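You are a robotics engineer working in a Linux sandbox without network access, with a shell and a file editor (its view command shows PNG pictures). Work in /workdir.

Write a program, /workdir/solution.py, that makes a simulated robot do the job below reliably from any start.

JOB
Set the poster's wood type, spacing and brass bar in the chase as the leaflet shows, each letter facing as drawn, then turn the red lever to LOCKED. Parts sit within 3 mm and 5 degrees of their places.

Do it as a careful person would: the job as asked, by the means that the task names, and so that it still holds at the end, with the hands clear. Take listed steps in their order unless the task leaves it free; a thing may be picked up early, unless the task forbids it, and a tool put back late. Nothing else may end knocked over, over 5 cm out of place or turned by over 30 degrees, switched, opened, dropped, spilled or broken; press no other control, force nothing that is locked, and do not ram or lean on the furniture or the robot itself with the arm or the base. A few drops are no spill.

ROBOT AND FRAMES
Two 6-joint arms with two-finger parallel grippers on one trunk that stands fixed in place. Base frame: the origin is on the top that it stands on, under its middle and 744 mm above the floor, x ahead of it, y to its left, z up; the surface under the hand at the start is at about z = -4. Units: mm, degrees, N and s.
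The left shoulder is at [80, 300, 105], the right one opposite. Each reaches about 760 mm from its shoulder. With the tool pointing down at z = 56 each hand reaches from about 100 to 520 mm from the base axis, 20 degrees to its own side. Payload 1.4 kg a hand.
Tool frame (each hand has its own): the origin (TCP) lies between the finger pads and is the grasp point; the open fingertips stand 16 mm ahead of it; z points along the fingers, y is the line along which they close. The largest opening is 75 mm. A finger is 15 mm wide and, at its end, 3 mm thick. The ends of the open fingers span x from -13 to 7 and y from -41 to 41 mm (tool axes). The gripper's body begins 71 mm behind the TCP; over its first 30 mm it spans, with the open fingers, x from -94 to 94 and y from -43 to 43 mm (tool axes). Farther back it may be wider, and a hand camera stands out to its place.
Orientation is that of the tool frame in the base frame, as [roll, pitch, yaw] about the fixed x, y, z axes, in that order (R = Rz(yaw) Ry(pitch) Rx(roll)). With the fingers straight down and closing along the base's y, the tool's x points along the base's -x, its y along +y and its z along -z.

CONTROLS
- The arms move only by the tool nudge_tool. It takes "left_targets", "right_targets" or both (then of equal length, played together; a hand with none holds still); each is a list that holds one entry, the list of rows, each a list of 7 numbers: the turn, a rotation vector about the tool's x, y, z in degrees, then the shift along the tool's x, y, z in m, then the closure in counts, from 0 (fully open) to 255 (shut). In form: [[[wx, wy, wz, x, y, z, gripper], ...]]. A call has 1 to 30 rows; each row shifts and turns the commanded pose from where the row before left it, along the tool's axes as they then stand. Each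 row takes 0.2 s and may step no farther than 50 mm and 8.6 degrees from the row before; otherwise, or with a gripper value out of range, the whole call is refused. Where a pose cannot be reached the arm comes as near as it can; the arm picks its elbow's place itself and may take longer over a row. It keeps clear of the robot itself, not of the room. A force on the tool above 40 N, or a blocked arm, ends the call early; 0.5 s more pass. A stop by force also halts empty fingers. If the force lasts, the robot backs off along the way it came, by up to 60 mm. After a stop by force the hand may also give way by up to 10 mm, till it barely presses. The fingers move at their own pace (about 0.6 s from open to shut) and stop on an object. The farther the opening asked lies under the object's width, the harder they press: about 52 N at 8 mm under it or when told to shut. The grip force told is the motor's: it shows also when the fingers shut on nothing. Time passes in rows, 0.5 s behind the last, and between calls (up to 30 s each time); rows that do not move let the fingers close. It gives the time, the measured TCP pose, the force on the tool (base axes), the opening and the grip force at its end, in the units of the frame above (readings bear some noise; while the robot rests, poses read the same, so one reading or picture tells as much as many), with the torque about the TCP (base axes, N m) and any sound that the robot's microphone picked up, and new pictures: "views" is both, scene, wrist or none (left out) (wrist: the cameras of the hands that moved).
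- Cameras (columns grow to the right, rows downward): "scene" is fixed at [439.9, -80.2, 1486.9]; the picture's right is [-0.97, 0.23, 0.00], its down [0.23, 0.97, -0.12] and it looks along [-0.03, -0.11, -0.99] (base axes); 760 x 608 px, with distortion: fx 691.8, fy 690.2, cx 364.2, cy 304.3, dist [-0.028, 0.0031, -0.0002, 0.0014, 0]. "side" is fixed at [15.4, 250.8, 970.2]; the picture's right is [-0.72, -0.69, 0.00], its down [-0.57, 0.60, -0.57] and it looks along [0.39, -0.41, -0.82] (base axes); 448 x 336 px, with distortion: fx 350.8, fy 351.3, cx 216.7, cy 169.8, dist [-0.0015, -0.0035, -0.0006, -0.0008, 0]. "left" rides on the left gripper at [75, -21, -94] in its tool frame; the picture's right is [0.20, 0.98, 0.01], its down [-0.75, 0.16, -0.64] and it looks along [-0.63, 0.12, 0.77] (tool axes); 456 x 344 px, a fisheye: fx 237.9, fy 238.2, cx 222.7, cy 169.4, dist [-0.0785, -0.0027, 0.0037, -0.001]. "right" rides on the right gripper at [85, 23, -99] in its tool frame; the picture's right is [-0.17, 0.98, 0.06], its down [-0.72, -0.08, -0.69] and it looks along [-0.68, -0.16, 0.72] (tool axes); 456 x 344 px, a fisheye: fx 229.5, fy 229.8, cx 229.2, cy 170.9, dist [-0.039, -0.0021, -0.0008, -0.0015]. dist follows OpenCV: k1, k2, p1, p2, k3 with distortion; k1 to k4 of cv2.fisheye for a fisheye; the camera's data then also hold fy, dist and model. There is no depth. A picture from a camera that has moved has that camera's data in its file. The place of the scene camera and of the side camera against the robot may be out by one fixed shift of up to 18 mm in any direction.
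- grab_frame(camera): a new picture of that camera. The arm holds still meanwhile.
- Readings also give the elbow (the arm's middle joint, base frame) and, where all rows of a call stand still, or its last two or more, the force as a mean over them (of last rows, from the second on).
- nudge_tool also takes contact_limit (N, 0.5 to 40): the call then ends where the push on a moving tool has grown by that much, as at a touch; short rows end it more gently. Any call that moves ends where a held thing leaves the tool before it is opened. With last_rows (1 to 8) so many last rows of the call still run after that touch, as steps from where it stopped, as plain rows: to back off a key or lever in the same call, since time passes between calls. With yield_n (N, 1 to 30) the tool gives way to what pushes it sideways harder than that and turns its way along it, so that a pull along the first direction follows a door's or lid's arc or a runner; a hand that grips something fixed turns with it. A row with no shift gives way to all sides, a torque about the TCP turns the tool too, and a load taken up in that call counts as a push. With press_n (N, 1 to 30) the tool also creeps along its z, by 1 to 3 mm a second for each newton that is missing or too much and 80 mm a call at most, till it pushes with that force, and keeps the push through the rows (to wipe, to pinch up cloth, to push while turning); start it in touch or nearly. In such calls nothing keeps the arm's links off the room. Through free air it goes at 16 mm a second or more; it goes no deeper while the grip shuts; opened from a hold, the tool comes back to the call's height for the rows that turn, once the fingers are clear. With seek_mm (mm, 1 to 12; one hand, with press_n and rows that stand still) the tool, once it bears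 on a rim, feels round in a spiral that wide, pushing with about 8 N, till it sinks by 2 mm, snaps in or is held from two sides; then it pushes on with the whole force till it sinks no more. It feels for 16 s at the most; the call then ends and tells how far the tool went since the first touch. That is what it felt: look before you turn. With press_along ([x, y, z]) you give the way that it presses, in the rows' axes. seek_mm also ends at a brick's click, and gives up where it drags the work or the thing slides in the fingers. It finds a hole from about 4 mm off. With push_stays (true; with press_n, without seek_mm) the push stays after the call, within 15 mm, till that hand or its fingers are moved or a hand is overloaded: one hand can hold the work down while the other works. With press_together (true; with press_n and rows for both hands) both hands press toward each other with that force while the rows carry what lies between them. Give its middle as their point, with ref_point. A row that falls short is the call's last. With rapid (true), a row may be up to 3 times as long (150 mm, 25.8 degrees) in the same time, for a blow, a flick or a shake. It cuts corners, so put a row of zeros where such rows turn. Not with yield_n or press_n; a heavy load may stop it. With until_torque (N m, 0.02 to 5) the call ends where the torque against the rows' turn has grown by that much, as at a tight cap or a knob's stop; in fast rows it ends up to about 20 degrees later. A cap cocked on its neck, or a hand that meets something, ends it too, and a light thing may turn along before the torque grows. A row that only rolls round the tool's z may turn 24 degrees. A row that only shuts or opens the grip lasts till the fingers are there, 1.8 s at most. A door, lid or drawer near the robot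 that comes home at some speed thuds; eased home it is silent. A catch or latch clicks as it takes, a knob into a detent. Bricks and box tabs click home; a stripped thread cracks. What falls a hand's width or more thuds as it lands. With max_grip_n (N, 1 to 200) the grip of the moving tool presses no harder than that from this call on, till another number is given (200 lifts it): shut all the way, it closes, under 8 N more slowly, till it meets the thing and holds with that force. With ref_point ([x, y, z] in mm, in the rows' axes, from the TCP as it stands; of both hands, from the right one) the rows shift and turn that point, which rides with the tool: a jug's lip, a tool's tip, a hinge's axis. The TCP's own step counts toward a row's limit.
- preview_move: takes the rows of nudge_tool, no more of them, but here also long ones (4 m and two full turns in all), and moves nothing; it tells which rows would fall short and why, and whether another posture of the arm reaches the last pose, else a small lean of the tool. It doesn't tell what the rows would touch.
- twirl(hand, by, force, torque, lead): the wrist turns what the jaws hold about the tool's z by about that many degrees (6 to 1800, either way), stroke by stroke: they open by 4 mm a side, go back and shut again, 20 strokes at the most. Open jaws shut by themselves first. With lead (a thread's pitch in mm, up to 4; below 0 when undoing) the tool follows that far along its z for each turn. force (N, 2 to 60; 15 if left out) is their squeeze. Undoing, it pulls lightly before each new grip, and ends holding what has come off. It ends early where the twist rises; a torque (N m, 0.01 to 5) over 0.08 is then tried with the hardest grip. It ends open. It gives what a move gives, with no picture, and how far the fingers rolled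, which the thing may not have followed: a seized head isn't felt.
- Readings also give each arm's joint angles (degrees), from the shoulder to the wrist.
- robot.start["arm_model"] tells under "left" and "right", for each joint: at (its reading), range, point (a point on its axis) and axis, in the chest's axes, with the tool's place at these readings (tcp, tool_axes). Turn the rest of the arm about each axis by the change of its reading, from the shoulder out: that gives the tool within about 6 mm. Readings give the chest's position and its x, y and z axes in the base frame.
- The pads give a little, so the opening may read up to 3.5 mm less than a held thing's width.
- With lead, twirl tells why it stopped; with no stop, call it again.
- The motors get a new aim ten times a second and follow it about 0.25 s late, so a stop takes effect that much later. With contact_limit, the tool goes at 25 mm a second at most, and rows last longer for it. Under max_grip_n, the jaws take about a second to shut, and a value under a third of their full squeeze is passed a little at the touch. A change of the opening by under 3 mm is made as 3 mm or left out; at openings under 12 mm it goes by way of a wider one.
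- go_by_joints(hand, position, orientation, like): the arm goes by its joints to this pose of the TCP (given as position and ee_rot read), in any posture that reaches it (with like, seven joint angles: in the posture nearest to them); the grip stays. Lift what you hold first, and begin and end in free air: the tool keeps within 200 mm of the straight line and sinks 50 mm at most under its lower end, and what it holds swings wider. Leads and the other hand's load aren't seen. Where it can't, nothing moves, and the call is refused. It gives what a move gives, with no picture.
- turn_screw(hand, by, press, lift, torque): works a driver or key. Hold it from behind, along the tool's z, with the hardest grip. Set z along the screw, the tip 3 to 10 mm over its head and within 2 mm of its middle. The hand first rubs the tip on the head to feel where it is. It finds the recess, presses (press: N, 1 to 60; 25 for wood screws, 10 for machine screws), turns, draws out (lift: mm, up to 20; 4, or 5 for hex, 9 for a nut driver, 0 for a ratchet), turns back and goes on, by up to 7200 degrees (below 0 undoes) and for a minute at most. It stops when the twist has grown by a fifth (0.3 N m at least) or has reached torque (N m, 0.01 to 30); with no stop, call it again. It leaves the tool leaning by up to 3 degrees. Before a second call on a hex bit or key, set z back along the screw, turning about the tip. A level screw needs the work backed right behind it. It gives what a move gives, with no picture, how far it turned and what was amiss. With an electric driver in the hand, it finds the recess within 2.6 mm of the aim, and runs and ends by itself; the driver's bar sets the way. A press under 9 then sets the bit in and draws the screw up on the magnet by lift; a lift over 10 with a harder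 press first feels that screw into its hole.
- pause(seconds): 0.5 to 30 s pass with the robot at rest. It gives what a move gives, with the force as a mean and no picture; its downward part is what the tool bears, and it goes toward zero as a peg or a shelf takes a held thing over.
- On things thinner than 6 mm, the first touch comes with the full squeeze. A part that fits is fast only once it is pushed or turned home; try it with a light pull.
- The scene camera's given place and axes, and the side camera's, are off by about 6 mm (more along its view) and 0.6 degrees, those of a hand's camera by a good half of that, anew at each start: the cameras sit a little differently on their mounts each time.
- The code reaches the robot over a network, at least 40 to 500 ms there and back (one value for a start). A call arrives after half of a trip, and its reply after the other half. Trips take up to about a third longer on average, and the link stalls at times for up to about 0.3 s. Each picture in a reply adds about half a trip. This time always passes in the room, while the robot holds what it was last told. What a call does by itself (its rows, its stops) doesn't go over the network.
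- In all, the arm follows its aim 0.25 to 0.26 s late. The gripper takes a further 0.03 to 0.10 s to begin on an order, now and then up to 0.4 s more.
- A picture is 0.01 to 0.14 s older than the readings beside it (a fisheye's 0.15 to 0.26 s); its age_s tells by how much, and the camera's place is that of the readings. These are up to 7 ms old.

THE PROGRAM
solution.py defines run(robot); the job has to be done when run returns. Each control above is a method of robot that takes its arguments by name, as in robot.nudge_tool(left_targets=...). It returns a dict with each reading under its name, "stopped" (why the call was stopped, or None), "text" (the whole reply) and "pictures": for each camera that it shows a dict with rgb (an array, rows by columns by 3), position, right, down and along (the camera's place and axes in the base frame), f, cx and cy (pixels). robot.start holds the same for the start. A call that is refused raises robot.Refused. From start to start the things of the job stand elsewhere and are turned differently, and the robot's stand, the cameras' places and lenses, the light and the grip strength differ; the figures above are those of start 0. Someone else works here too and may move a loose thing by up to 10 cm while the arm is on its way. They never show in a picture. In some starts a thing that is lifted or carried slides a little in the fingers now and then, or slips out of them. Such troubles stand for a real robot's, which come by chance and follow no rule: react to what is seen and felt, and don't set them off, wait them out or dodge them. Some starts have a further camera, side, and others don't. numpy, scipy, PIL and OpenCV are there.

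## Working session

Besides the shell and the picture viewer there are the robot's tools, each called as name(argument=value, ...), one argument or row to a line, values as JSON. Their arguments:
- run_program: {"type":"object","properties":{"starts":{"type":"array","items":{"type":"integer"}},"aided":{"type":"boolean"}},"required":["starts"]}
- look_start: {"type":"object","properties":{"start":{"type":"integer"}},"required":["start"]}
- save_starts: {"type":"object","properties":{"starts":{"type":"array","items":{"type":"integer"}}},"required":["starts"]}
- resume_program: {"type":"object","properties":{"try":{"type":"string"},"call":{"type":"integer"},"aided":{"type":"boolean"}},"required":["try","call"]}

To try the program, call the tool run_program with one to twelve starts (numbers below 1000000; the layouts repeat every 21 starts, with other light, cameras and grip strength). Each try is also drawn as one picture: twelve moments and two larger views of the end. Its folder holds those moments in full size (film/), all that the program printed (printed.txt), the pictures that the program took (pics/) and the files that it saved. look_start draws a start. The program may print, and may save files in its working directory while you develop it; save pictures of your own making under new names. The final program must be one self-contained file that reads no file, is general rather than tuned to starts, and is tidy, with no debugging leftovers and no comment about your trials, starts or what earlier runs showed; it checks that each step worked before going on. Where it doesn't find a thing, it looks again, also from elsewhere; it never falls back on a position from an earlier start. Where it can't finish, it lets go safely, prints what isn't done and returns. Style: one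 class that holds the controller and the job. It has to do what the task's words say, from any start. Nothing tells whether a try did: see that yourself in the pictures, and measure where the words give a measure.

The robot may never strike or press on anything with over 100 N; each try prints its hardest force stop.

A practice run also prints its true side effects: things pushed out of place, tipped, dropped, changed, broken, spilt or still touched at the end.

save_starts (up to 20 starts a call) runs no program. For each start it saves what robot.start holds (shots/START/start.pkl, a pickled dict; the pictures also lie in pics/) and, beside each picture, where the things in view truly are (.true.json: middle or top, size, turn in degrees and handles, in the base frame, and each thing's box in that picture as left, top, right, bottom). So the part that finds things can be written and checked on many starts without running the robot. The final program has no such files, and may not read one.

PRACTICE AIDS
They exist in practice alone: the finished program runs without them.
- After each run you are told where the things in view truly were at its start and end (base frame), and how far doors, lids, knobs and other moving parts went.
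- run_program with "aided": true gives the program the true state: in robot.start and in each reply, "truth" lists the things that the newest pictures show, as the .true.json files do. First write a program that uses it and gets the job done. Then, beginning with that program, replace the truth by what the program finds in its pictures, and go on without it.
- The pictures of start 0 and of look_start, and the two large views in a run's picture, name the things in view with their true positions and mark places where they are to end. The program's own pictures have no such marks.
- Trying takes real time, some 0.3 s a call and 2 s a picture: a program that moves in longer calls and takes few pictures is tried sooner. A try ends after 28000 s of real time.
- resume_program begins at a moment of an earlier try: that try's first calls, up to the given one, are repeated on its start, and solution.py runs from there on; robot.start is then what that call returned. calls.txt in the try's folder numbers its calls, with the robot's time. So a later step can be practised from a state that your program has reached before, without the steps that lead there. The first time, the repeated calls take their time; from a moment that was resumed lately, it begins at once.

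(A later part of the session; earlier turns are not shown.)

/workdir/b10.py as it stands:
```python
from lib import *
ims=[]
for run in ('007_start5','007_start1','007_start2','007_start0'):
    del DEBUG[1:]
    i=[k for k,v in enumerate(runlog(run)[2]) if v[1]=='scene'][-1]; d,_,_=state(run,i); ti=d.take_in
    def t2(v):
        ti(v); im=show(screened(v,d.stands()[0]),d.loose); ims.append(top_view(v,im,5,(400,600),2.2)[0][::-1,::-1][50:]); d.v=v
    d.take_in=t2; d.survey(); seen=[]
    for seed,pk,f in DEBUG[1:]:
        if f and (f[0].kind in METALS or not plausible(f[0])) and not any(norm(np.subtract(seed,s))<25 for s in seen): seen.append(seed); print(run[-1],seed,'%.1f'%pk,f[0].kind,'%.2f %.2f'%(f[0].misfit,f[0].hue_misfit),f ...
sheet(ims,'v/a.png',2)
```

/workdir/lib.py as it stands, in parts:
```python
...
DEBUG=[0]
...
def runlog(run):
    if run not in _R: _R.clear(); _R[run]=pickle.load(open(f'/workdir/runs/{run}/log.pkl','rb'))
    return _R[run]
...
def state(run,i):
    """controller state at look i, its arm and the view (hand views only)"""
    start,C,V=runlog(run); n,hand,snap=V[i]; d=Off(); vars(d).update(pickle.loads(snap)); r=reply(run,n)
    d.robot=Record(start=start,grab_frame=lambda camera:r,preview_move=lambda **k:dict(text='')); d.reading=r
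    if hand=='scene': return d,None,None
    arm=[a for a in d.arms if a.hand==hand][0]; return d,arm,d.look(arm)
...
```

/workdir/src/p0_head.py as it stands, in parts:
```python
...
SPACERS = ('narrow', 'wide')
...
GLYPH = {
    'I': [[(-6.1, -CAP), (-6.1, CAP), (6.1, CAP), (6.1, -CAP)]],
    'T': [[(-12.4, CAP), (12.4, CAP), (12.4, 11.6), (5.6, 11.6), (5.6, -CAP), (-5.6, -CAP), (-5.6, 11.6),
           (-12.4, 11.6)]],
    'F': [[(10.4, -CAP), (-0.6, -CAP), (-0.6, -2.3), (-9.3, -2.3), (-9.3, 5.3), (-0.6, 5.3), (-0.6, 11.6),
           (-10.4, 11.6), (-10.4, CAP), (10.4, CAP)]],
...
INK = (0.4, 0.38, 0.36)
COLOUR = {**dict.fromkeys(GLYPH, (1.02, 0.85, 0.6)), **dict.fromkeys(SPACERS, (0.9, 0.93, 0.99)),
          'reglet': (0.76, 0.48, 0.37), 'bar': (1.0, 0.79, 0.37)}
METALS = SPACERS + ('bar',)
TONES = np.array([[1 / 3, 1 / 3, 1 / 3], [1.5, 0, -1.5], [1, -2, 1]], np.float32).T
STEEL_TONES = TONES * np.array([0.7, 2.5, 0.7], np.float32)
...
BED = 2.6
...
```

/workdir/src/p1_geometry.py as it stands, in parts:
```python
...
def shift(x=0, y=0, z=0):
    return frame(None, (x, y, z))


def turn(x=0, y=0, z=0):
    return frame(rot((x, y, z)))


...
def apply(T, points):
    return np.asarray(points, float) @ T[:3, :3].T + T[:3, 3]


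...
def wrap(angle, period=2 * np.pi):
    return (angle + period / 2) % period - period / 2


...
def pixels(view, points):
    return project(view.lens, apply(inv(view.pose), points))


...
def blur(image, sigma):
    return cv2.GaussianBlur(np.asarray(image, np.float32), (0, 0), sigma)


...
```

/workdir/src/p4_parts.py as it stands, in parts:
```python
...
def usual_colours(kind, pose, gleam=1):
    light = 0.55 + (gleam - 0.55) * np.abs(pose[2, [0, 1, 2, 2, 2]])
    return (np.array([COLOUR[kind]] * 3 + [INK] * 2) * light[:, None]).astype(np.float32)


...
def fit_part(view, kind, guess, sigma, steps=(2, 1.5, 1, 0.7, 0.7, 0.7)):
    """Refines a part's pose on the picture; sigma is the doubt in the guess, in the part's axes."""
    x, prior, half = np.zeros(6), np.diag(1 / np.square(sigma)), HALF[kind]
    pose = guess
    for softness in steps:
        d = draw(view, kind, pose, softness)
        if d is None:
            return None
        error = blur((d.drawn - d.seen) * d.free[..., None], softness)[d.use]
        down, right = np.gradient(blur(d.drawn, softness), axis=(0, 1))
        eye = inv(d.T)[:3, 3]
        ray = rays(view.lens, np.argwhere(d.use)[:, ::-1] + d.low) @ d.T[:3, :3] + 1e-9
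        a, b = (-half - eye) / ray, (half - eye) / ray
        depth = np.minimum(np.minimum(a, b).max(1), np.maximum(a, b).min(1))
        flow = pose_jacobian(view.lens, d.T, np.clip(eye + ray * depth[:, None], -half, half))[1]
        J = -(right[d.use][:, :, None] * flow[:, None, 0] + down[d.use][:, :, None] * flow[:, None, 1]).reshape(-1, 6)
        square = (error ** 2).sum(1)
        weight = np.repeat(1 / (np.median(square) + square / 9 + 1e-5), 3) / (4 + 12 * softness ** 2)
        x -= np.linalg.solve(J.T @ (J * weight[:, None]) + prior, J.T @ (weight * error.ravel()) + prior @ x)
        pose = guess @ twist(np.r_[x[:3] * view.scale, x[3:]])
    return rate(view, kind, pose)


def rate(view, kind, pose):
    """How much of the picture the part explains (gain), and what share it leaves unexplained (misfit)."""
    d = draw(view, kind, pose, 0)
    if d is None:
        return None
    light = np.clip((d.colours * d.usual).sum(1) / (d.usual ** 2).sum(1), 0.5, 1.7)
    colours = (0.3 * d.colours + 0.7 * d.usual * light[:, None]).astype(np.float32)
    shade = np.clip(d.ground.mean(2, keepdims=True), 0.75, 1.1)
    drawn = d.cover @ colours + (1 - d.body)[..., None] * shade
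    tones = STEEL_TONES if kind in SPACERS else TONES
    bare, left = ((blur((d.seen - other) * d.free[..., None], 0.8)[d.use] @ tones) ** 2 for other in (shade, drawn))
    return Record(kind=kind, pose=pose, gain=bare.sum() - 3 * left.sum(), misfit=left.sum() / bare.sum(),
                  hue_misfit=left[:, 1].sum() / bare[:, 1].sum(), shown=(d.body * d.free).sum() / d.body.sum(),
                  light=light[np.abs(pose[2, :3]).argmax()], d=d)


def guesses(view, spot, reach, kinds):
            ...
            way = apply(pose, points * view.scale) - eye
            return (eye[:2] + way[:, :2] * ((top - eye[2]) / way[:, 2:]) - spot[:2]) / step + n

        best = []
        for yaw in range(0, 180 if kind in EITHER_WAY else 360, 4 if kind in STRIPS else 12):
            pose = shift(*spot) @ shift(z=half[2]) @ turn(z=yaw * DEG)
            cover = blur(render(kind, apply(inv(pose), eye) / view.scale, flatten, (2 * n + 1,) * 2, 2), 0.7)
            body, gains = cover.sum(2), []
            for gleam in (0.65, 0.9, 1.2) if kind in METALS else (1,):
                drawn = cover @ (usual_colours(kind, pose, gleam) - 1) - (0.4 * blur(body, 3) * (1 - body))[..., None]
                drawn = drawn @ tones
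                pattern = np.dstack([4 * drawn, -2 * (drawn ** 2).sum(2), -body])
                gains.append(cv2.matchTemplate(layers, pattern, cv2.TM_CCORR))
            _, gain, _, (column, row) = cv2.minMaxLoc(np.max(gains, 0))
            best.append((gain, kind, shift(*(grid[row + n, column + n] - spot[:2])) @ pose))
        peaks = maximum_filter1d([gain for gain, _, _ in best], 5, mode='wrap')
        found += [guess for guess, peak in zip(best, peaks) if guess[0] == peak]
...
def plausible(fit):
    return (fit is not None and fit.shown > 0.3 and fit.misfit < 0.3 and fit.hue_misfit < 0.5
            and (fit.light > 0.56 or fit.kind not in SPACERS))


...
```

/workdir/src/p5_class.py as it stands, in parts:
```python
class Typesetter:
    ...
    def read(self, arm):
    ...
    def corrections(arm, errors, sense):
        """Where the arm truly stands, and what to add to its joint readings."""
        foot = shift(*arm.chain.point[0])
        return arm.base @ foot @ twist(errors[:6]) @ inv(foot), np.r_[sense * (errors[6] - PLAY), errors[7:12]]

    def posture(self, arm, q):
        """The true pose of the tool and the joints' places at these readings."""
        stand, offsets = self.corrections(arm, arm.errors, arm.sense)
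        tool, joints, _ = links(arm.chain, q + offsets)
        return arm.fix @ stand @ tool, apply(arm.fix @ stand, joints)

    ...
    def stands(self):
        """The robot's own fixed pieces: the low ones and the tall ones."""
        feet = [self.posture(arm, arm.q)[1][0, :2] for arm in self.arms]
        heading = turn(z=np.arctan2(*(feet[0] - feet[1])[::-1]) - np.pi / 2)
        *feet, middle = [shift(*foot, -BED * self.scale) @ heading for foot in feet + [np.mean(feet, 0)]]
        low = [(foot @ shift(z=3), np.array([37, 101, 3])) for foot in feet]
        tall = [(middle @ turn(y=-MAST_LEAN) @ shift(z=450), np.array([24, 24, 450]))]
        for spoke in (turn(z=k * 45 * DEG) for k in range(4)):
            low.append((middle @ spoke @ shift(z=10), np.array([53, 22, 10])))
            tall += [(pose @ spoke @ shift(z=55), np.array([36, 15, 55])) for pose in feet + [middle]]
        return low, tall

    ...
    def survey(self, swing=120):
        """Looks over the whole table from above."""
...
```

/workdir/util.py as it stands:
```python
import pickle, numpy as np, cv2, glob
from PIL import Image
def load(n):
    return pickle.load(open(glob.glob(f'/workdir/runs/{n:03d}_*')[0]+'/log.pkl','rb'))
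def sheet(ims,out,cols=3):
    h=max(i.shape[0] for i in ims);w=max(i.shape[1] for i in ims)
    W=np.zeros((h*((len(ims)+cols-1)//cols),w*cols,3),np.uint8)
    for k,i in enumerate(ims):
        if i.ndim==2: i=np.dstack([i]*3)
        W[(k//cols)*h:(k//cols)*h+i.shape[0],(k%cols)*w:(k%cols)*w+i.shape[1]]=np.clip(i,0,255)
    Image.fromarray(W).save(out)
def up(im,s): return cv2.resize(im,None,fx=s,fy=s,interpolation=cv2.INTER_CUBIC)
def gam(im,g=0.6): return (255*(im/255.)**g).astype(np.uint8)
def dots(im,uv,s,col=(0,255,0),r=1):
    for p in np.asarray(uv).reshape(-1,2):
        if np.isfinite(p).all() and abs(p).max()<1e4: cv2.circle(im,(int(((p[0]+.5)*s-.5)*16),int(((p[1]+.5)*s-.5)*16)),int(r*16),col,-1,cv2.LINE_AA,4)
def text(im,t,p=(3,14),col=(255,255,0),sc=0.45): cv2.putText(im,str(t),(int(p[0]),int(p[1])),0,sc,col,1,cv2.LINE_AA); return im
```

View /workdir/start0/pics/000_scene.png

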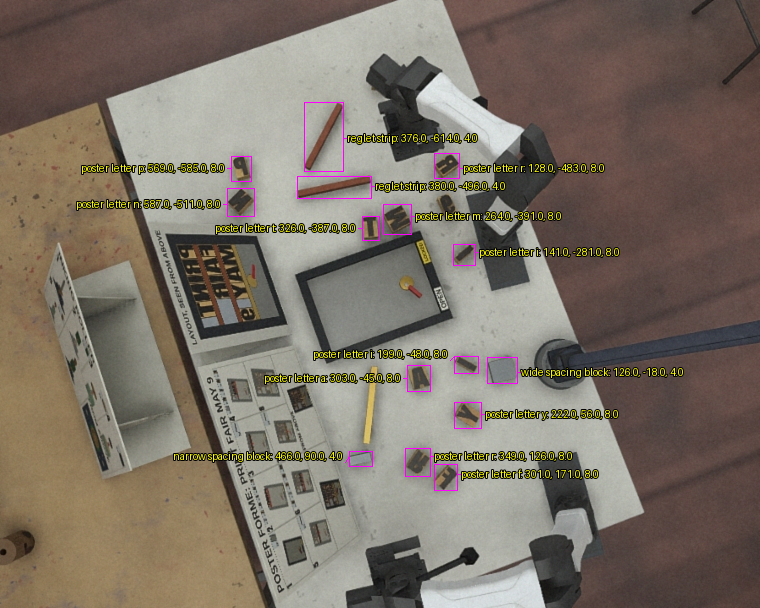

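```bash
cd /workdir && python3 - <<'E'
import re
p='src/p5_class.py'; s=open(p).read()
s=s.replace("""        feet = [self.posture(arm, arm.q)[1][0, :2] for arm in self.arms]
        heading = turn(z=np.arctan2(*(feet[0] - feet[1])[::-1]) - np.pi / 2)
        *feet, middle = [shift(*foot, -BED * self.scale) @ heading for foot in feet + [np.mean(feet, 0)]]
""","""        feet = [apply(self.corrections(arm, arm.errors, 0)[0], arm.chain.point[0])[:2] for arm in self.arms]
        heading = turn(z=wrap(np.arctan2(*(feet[0] - feet[1])[::-1]) - np.pi / 2, np.pi))
        *feet, middle = [shift(*foot, -BED * self.scale) @ heading for foot in feet + [np.mean(feet, 0)]]
        middle = middle @ shift(-self.arms[0].chain.point[0, 0])
""")
open(p,'w').write(s)
E
python3 b10.py; python3 - <<'E'
import pickle
d=pickle.load(open('/workdir/pv.pkl','rb'))
print(type(d), len(d)); 
E
grep -h "reach" runs/007_start*/log.txt | cut -c1-900 | head -3; grep -l preview runs/*/calls.txt
```

```text
5 (353, 396) 2.0 wide 0.29 0.27 [0.88 0.93 0.95] [0.89 0.95 0.98] True
5 (341, 364) 1.8 narrow 0.64 0.70 [0.88 0.91 0.92] [0.91 0.97 1.01] False
5 (312, 237) 1.6 narrow 0.12 0.14 [0.79 0.84 0.86] [0.8  0.84 0.86] True
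1 (246, 445) 7.3 bar 0.01 0.01 [1.06 0.89 0.42] [1.08 0.91 0.39] True
1 (435, 194) 3.5 bar 0.27 0.26 [0.72 0.56 0.35] [0.84 0.66 0.45] False
1 (229, 515) 2.4 wide 0.03 0.02 [0.92 0.93 1.01] [0.92 0.95 1.03] True
1 (369, 265) 2.3 narrow 0.03 0.02 [0.91 0.93 1.  ] [0.93 0.95 1.04] True
1 (270, 557) 2.1 narrow 0.04 0.03 [0.88 0.9  0.96] [0.89 0.91 0.97] True
1 (288, 370) 1.5 wide 0.13 0.17 [0.5  0.51 0.55] [0.51 0.52 0.58] False
1 (362, 303) 1.4 wide 0.07 0.13 [0.51 0.52 0.57] [0.52 0.52 0.58] True
1 (345, 283) 1.2 narrow 0.03 0.06 [0.49 0.5  0.55] [0.49 0.5  0.55] False
1 (481, 176) 1.2 wide 0.07 0.14 [0.45 0.46 0.5 ] [0.47 0.49 0.53] False
1 (342, 323) 1.1 wide 0.13 0.23 [0.46 0.46 0.5 ] [0.51 0.54 0.59] False
1 (312, 350) 1.1 wide 0.15 0.29 [0.45 0.45 0.49] [0.48 0.48 0.54] False
2 (342, 160) 6.0 bar 0.01 0.01 [0.87 0.69 0.31] [0.92 0.71 0.29] True
2 (444, 159) 3.7 reglet 0.31 40.76 [0.38 0.38 0.4 ] [0.79 0.48 0.42] False
2 (296, 411) 1.5 I 0.37 0.45 [1.09 0.84 0.55] [0.87 0.77 0.67] False
2 (368, 253) 3.5 wide 0.05 0.05 [0.97 1.01 1.1 ] [0.96 1.01 1.11] True
2 (333, 263) 3.0 narrow 0.09 0.08 [0.93 0.97 1.05] [0.93 0.98 1.08] True
2 (427, 211) 2.5 narrow 0.11 0.09 [0.86 0.9  0.96] [0.89 0.92 1.  ] True
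0 (373, 375) 7.2 bar 0.07 0.06 [1.24 1.07 0.61] [1.27 1.06 0.56] True
0 (354, 459) 2.4 narrow 0.11 0.09 [0.89 0.93 0.99] [0.9  0.94 1.  ] True
0 (499, 369) 1.9 wide 0.04 0.04 [0.74 0.77 0.81] [0.74 0.76 0.83] True
0 (431, 135) 1.5 narrow 0.05 0.06 [0.68 0.7  0.74] [0.67 0.69 0.73] True
0 (544, 462) 1.2 wide 0.05 0.11 [0.39 0.4  0.44] [0.36 0.39 0.43] False
<class 'list'> 64
40       mv l 30  (-180.2 -15.8 70.5 y-101.0 t1.2) [8.19 1.27 8.55] dq [-4.21 -0.46 -1.88  1.13 -0.14  1.32] bias [ 4.13  0.33  1.65 -0.96  0.08 -1.33] w 75.0 [2.5, 0.2, 1.2]  left hand out of reach, approached as far as the arm can: row 30 (row 30: the arm would meet the robot's body; short by 12.0 mm and 5.0 degrees)
41       mv l 2  (-180.7 -15.9 70.2 y-101.2 t1.2) [8.08 1.42 8.25] dq [-4.2  -0.5  -1.79  1.08 -0.14  1.33] bias [ 8.34  0.83  3.44 -2.04  0.23 -2.67] w 75.0 [1.4, -0.8, 1.2]  left hand out of reach, approached as far as the arm can: row 1 (row 1: the arm would meet the robot's body; short by 8.0 mm and 3.0 degrees)
42       mv l 2  (-180.6 -16.1 70.2 y-101.6 t1.2) [8.2  1.22 8.24] dq [-4.14 -0.49 -1.8   1.07 -0.16  1.  ] bias [12.48  1.32  5.23 -3.11  0.38 -3.67] w 75.0 [0.0, 0.1, 0.8]  left hand out of reach, approached as far as the arm can: row 1 (row 1: the arm would meet the robot's body; short by 5.0 mm and 2.0 degrees)
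runs/002_start0/calls.txt
```

View /workdir/v/a.png

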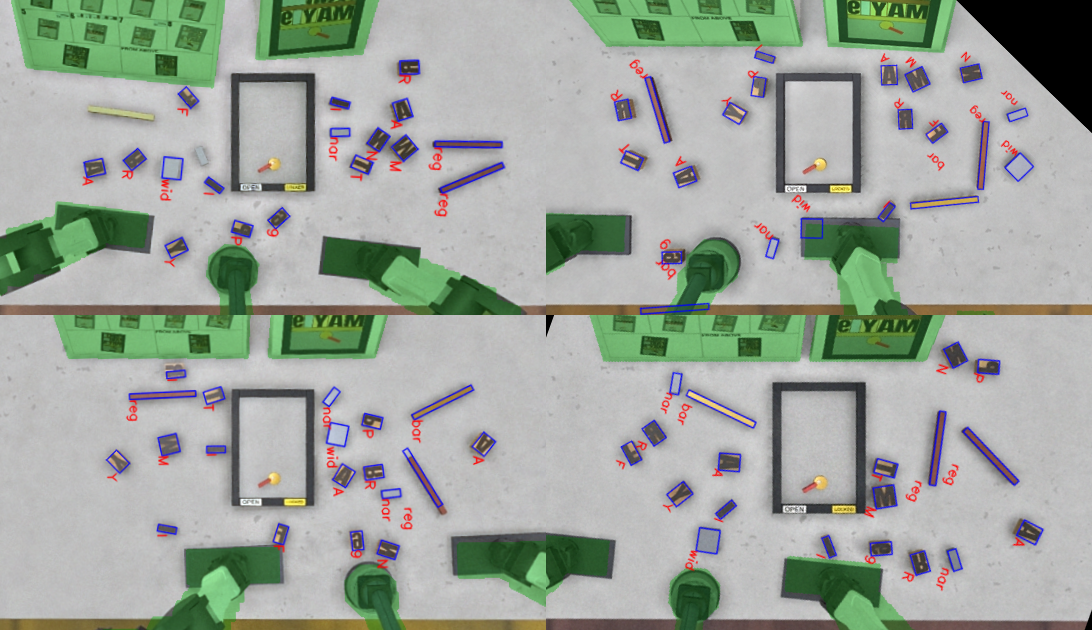

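```bash
cd /workdir && cat > c1.py <<'E'
from lib import *
run='007_start5'
i=[k for k,v in enumerate(runlog(run)[2]) if v[1]=='scene'][-1]; d,_,_=state(run,i)
d.loose=[]
ti=d.take_in
def t2(v): d.v=v; ti(v)
d.take_in=t2; d.survey(); v=d.v
for name,xy in (('bar',(400-(113+50)*2.2,600-120*2.2)),('nar',(400-(155+50)*2.2,600-202*2.2)),('tab',(400-(135+50)*2.2,600-100*2.2)),('reg',(400-(144+50)*2.2,600-470*2.2))):
    u=pixels(v,np.array([*xy,8])).round().astype(int); print(name,u,v.rgb[u[1],u[0]],v.image[u[1],u[0]])
for seed,pk,f in DEBUG[1:]:
    if f and not plausible(f[0]): print(seed,'%.1f'%pk,f[0].kind,'%.2f %.2f'%(f[0].misfit,f[0].hue_misfit),f[0].d.colours[2])
sheet([v.rgb[150:550,150:550]],'v/a.png',1)
L=load(2)
for c in L:
    if 'preview' in str(c[0] if isinstance(c,(tuple,list)) else c)[:200]: print(str(c)[:900])
E
python3 c1.py; grep -n preview runs/002_start0/calls.txt | cut -c1-200; grep -i -A3 "preview\|short" runs/002_start0/printed.txt | cut -c1-600 | head -20
```

```text
bar [307 444] [220. 203. 127.] [1.02 1.06 0.76]
nar [342 362] [182. 172. 153.] [0.88 0.94 0.95]
tab [329 463] [231. 207. 183.] [1.03 1.04 1.05]
reg [317 118] [121.  68.  49.] [0.63 0.4  0.33]
(341, 364) 1.8 narrow 0.64 0.70 [0.88 0.91 0.92]
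(348, 361) 1.4 narrow 0.68 0.75 [0.88 0.9  0.91]
46:46 52.4 s preview_move
{'stopped': None, 'text': 'left hand would fall short: row 1 (row 1: the arm is stretched; short by 275.0 mm and 0.0 degrees; no clear posture reaches the last pose from here)', 'left hand would fall short': 'row 1 (row 1: the arm is stretched; short by 275.0 mm and 0.0 degrees; no clear posture reaches the last pose from here)', 'truth': [{'name': 'poster letter p', 'centre': [569.0, -585.0, 8.0], 'size': [29.0, 46.0, 25.0], 'yaw': -178.0, 'tilt': 0, 'foot_top_z': [-4.0, 21.0]}, {'name': 'poster letter r', 'centre': [349.0, 126.0, 8.0], 'size': [32.0, 46.0, 25.0], 'yaw': -49.0, 'tilt': 0, 'fo
```

View /workdir/v/a.png

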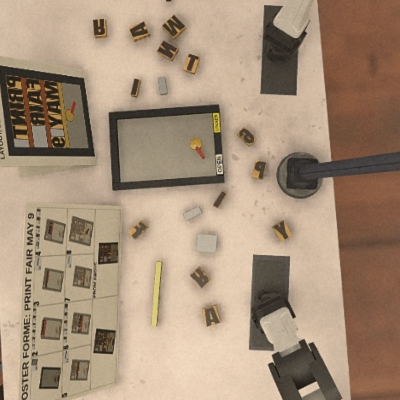

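```bash
cd /workdir && python3 - <<'E'
p='src/p4_parts.py'; s=open(p).read()
s=s.replace("""    return (np.array([COLOUR[kind]] * 3 + [INK] * 2) * light[:, None]).astype(np.float32)
""","""    return np.minimum(np.array([COLOUR[kind]] * 3 + [INK] * 2) * light[:, None], GLARE).astype(np.float32)
""")
s=s.replace("""    light = np.clip((d.colours * d.usual).sum(1) / (d.usual ** 2).sum(1), 0.5, 1.7)
    colours = (0.3 * d.colours + 0.7 * d.usual * light[:, None]).astype(np.float32)
""","""    lights = np.arange(0.5, 2.4 if kind == 'bar' else 1.7, 0.02)
    lit = np.minimum(d.usual * lights[:, None, None], GLARE if kind == 'bar' else 2)
    best = norm(lit - d.colours, axis=2).argmin(0)
    light, colours = lights[best], (0.3 * d.colours + 0.7 * lit[best, range(5)]).astype(np.float32)
""")
s=s.replace("for gleam in (0.65, 0.9, 1.2) if kind in METALS else (1,):","for gleam in GLEAMS.get(kind, (1,)):")
open(p,'w').write(s)
p='src/p0_head.py'; s=open(p).read()
s=s.replace("METALS = SPACERS + ('bar',)\n","GLEAMS, GLARE = {**dict.fromkeys(SPACERS, (0.65, 0.85, 1, 1.15)), 'bar': (0.65, 0.9, 1.2, 1.9)}, 1.15\n")
open(p,'w').write(s)
E
cat > c1.py <<'E'
from lib import *
run='007_start5'
i=[k for k,v in enumerate(runlog(run)[2]) if v[1]=='scene'][-1]; d,_,_=state(run,i)
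d.loose=[]
ti=d.take_in
def t2(v): d.v=v; ti(v)
d.take_in=t2; d.survey(); v=d.v; ims=[]
for seed,pk,f in DEBUG[1:]:
    if f and (f[0].kind not in GLYPH or not plausible(f[0])):
        print(seed,'%.1f'%pk,f[0].kind,'%.2f %.2f'%(f[0].misfit,f[0].hue_misfit),f[0].d.colours[2])
        if f[0].kind in SPACERS: ims+=[up(((x-x.mean(2,keepdims=True))*4+x.mean(2,keepdims=True))*190,4) for x in (f[0].d.seen,f[0].d.drawn)]
sheet(ims,'v/a.png',4)
E
python3 c1.py
```

```text
(308, 422) 3.1 bar 0.12 0.14 [1.   1.04 0.73]
(316, 105) 3.1 reglet 0.01 0.01 [0.61 0.4  0.32]
(316, 97) 2.9 reglet 0.01 0.02 [0.6  0.39 0.31]
(353, 396) 2.0 wide 0.28 0.27 [0.88 0.93 0.95]
(341, 364) 1.8 narrow 0.64 0.69 [0.88 0.91 0.92]
(312, 237) 1.6 narrow 0.12 0.14 [0.79 0.84 0.86]
(348, 361) 1.4 narrow 0.69 0.76 [0.88 0.9  0.91]
```

View /workdir/v/a.png

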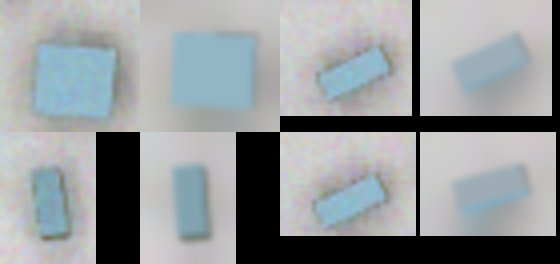

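```bash
cd /workdir && python3 - <<'E'
p='src/p4_parts.py'; s=open(p).read()
s=s.replace("""    pose = guess
    for softness in steps:""","""    pose, tones = guess, STEEL_TONES if kind in SPACERS else np.eye(3)
    for softness in steps:""")
s=s.replace("error = blur((d.drawn - d.seen) * d.free[..., None], softness)[d.use]","error = blur((d.drawn - d.seen) @ tones * d.free[..., None], softness)[d.use]")
s=s.replace("np.gradient(blur(d.drawn, softness), axis=(0, 1))","np.gradient(blur(d.drawn @ tones, softness), axis=(0, 1))")
open(p,'w').write(s)
E
python3 c1.py; cat b8.py | head -40; python3 -c "
import pickle
s=pickle.load(open('/workdir/scenes.pkl','rb')); print(type(s),len(s)); k=list(s)[0]; print(list(s) if isinstance(s,dict) else type(k)); print([type(x) for x in (s[k] if isinstance(s,dict) else k)])"; grep -l scenes.pkl *.py
```

```text
(308, 422) 3.1 bar 0.12 0.14 [1.   1.04 0.73]
(316, 105) 3.1 reglet 0.01 0.01 [0.61 0.4  0.32]
(316, 97) 2.9 reglet 0.01 0.02 [0.6  0.39 0.31]
(353, 396) 2.0 wide 0.08 0.06 [0.89 0.94 0.96]
(341, 364) 1.8 narrow 0.13 0.10 [0.89 0.93 0.96]
(312, 237) 1.6 narrow 0.11 0.11 [0.79 0.84 0.86]
from lib import *
ims=[]
for run in ('007_start1','007_start5'):
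    i=[k for k,v in enumerate(runlog(run)[2]) if v[1]=='scene'][-1]; d,_,_=state(run,i); d2=state(run,i+1)[0]
    def ti(v):
        im=show(v,d2.loose); cv2.polylines(im,[pixels(v,at_height(d.table,0)).astype(np.int32)],True,(255,0,255)); ims.append(im)
    d.take_in=ti; d.survey()
sheet(ims,'v/a.png',2)
ims=[]
for run in ('007_start0',):
    for i in range(16,len(runlog(run)[2])):
        d,arm,v=state(run,i); ims.append(show(v,d.loose)[:280])
sheet(ims[:12],'v/b.png',4)
<class 'list'> 42
<class 'tuple'>
[<class 'int'>, <class 'types.SimpleNamespace'>, <class 'dict'>, <class 'NoneType'>]
b3.py
b4.py
b5.py
b7.py
```

```bash
cd /workdir && cat b7.py | head -30; sed -n 1,30p b4.py
```

```text
from lib import *
S=[x for x in pickle.load(open('scenes.pkl','rb')) if x[3] is not None]
DOWN=turn(y=np.pi)
ch={h:make_chain(S[0][3],h) for h in('left','right')}
print(np.degrees(ch['right'].range).T); T,p,a=links(ch['right'],np.radians([0,0,90,90,90,0])); print(p,T[:3,3],apply(inv(T),p[3:]))
def ok(h,G):
    q=inverse(ch[h],G); return q is not None and (q>ch[h].range[:,0]+4*DEG).all() and (q<ch[h].range[:,1]-4*DEG).all()
for z in (20,50,70,100,130,160):
    print(z,[ (lambda r:(min(r),max(r)) if r else None)([r for r in range(40,800,5) if ok('right',shift(60+r,-300,z)@turn(y=-t*DEG)@turn(z=yw*DEG)@DOWN)]) for yw,t in ((0,0),(90,0),(0,10),(0,20),(0,35))])
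for s,v,r,st in S:
    C=v.robot@inv(v.pose); sc=SCALE[s%21]; o=''
    for x in (78,26):
      for y in (64,0,-60):
        for h in ch:
            for yw in (90,-90):
                t=[t for t in sorted(range(-30,31,5),key=abs) if all(ok(h,shift(*C[:2,3])@turn(z=yaw_of(C))@shift(x*sc,y*sc,z)@turn(z=yw*DEG)@DOWN@turn(y=t*DEG)) for z in (22,65))]
                if t: o+='%s%s%d '%(h[0],'+' if yw>0 else '-',abs(t[0]))
        o+='| '
    print(s%21,C[:2,3].round(),round(yaw_of(C)/DEG),o)
from lib import *
import time
S=pickle.load(open('scenes.pkl','rb')); ims=[]
for s,v,r,st in S:
    if st is None: continue
    t=time.time(); B=find_cards(v); im=v.lens['rgb'].copy()
    for b in B: cv2.polylines(im,[cv2.convexHull(pixels(v,box_corners(b)).astype(np.int32))],True,(0,255,0),1)
    print(s,[(b[1][2].round(),round(yaw_of(b[0])/DEG)) for b in B],round(time.time()-t,1)); ims.append(cv2.resize(im,None,fx=.5,fy=.5,interpolation=cv2.INTER_AREA))
sheet(ims,'v/a.png',4)
```

```bash
cd /workdir && cat b5.py | head -30; python3 b7.py | tail -32 | cut -c1-200
```

```text
from lib import *
import lib,time,sys
from multiprocessing import Pool
cv2.setNumThreads(1)
S=[x for x in pickle.load(open('scenes.pkl','rb')) if x[3] is not None]
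def kind(n): return n[-1].upper() if 'letter' in n else n.split()[0]
def work(a):
    s,v,r,st=a; t=time.time(); v.scale=SCALE[s%21]; v.doubt=.5
    rgb=v.lens['rgb'].astype(np.float32); g,_=top_view(v,rgb,0,(200,450),10); g=g.reshape(-1,3); l=g.mean(1)
    v.rgb=rgb/np.median(g[(l>np.percentile(l,40))&(l<np.percentile(l,90))],0)
    for b in find_cards(v): v.hidden|=outline(v,box_corners(b))
    v.hidden|=outline(v,box_corners((shift(z=6),np.r_[(INNER+WALL)*v.scale,8])))
    level(v); region=outline(v,box_corners((shift(),[400,620,0])))
    T=blur(v.image-1,1)@TONES; big=cv2.morphologyEx((norm(T,axis=2)>.22).astype(np.uint8),cv2.MORPH_OPEN,disc(20)); v.hidden|=grow(big,3)
    del DEBUG[1:]; P=find_parts(v,region,-3)
    return s,v,P,DEBUG[1:],time.time()-t,st['truth']
R=Pool(2).map(work,S); pickle.dump(R,open('det.pkl','wb')); ims=[]
for s,v,P,D,t,truth in R:
    print(s,'%.0fs'%t,len(D),' '.join('%s:%.2f/%.2f'%(f[0].kind[:3],f[0].misfit,f[0].hue_misfit) for f in sorted(P,key=lambda f:f[0].kind)))
    im=np.clip(v.image*190,0,255).astype(np.uint8); im[v.hidden]//=2
    for seed,pk,f in D: cv2.circle(im,seed,1,(255,0,255),-1)
    im=np.ascontiguousarray(top_view(v,im,12,(400,650),2)[0][::-1,::-1])
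    for f in P: text(im,f[0].kind[:3],((650-f[0].pose[1,3])/2+10,(400-f[0].pose[0,3])/2-6),(0,0,255))
    ims.append(im[40:])
sheet(ims,'v/a.png',3)
[[-148.  -88.    2.  -88.    2. -118.]
 [ 173.  118.  175.   88.  178.  118.]]
[[  59.9  -299.9    64.1 ]
 [  79.9  -299.87  105.  ]
 [  79.84 -299.9   368.97]
 [ 324.83 -299.91  429.02]
 [ 364.37 -299.92  355.02]
 [ 324.85 -299.87  319.76]] [ 280.89 -299.86  188.78] [[ -43.99   -0.04 -240.23]
 [ -83.51   -0.05 -166.23]
 [ -43.99   -0.   -130.97]]
20 [(40, 460), (40, 500), (40, 505), (40, 550), (90, 615)]
50 [(40, 440), (40, 480), (40, 495), (40, 540), (70, 610)]
70 [(40, 425), (55, 465), (40, 485), (40, 530), (65, 600)]
100 [(55, 395), (90, 435), (55, 465), (50, 515), (65, 590)]
130 [(100, 350), (140, 390), (80, 435), (70, 500), (65, 570)]
160 [(190, 260), (230, 300), (120, 400), (90, 475), (70, 555)]
1 [ 291. -235.] 1 l-30 r+0 r-0 | r+0 r-0 | r+0 r-0 | l-25 r+0 r-0 | r+0 r-0 | r+0 r-0 | 
10 [322. 224.] -5 l+0 l-0 | l+0 l-0 | l+0 l-0 r+30 | l+0 l-0 | l+0 l-0 | l+0 l-0 r+25 | 
2 [296. 187.] -3 l+0 l-0 | l+0 l-0 | l+0 l-0 r+20 | l+0 l-0 | l+0 l-0 r+25 | l+0 l-0 r+15 | 
7 [ 321. -232.] 7 l-30 r+0 r-0 | r+0 r-0 | r+0 r-0 | l-25 r+0 r-0 | r+0 r-0 | r+0 r-0 | 
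3 [ 372. -212.] 6 r+0 r-0 | r+0 r-0 | r+0 r-0 | l-30 r+0 r-0 | r+0 r-0 | r+0 r-0 | 
0 [ 362. -234.] 6 r+0 r-0 | r+0 r-0 | r+0 r-0 | l-30 r+0 r-0 | r+0 r-0 | r+0 r-0 | 
4 [ 323. -264.] 1 r+0 r-0 | r+0 r-0 | r+0 r-0 | r+0 r-0 | r+0 r-0 | r+0 r-0 | 
5 [336. -67.] 7 l-5 r+5 r-30 | l-15 r+0 r-0 | l-30 r+0 r-0 | l-0 r+0 | l-10 r+0 r-5 | l-20 r+0 r-0 | 
8 [342. 103.] -2 l+0 l-0 | l+0 l-0 r+25 | l+20 l-0 r+15 | l+0 l-0 r+30 | l+5 l-0 r+15 | l-0 r+5 | 
6 [ 319. -168.] -1 l-25 r+0 r-5 | r+0 r-0 | r+0 r-0 | l-15 r+0 r-20 | l-30 r+0 r-0 | r+0 r-0 | 
9 [ 352. -230.] 5 r+0 r-0 | r+0 r-0 | r+0 r-0 | l-30 r+0 r-0 | r+0 r-0 | r+0 r-0 | 
```

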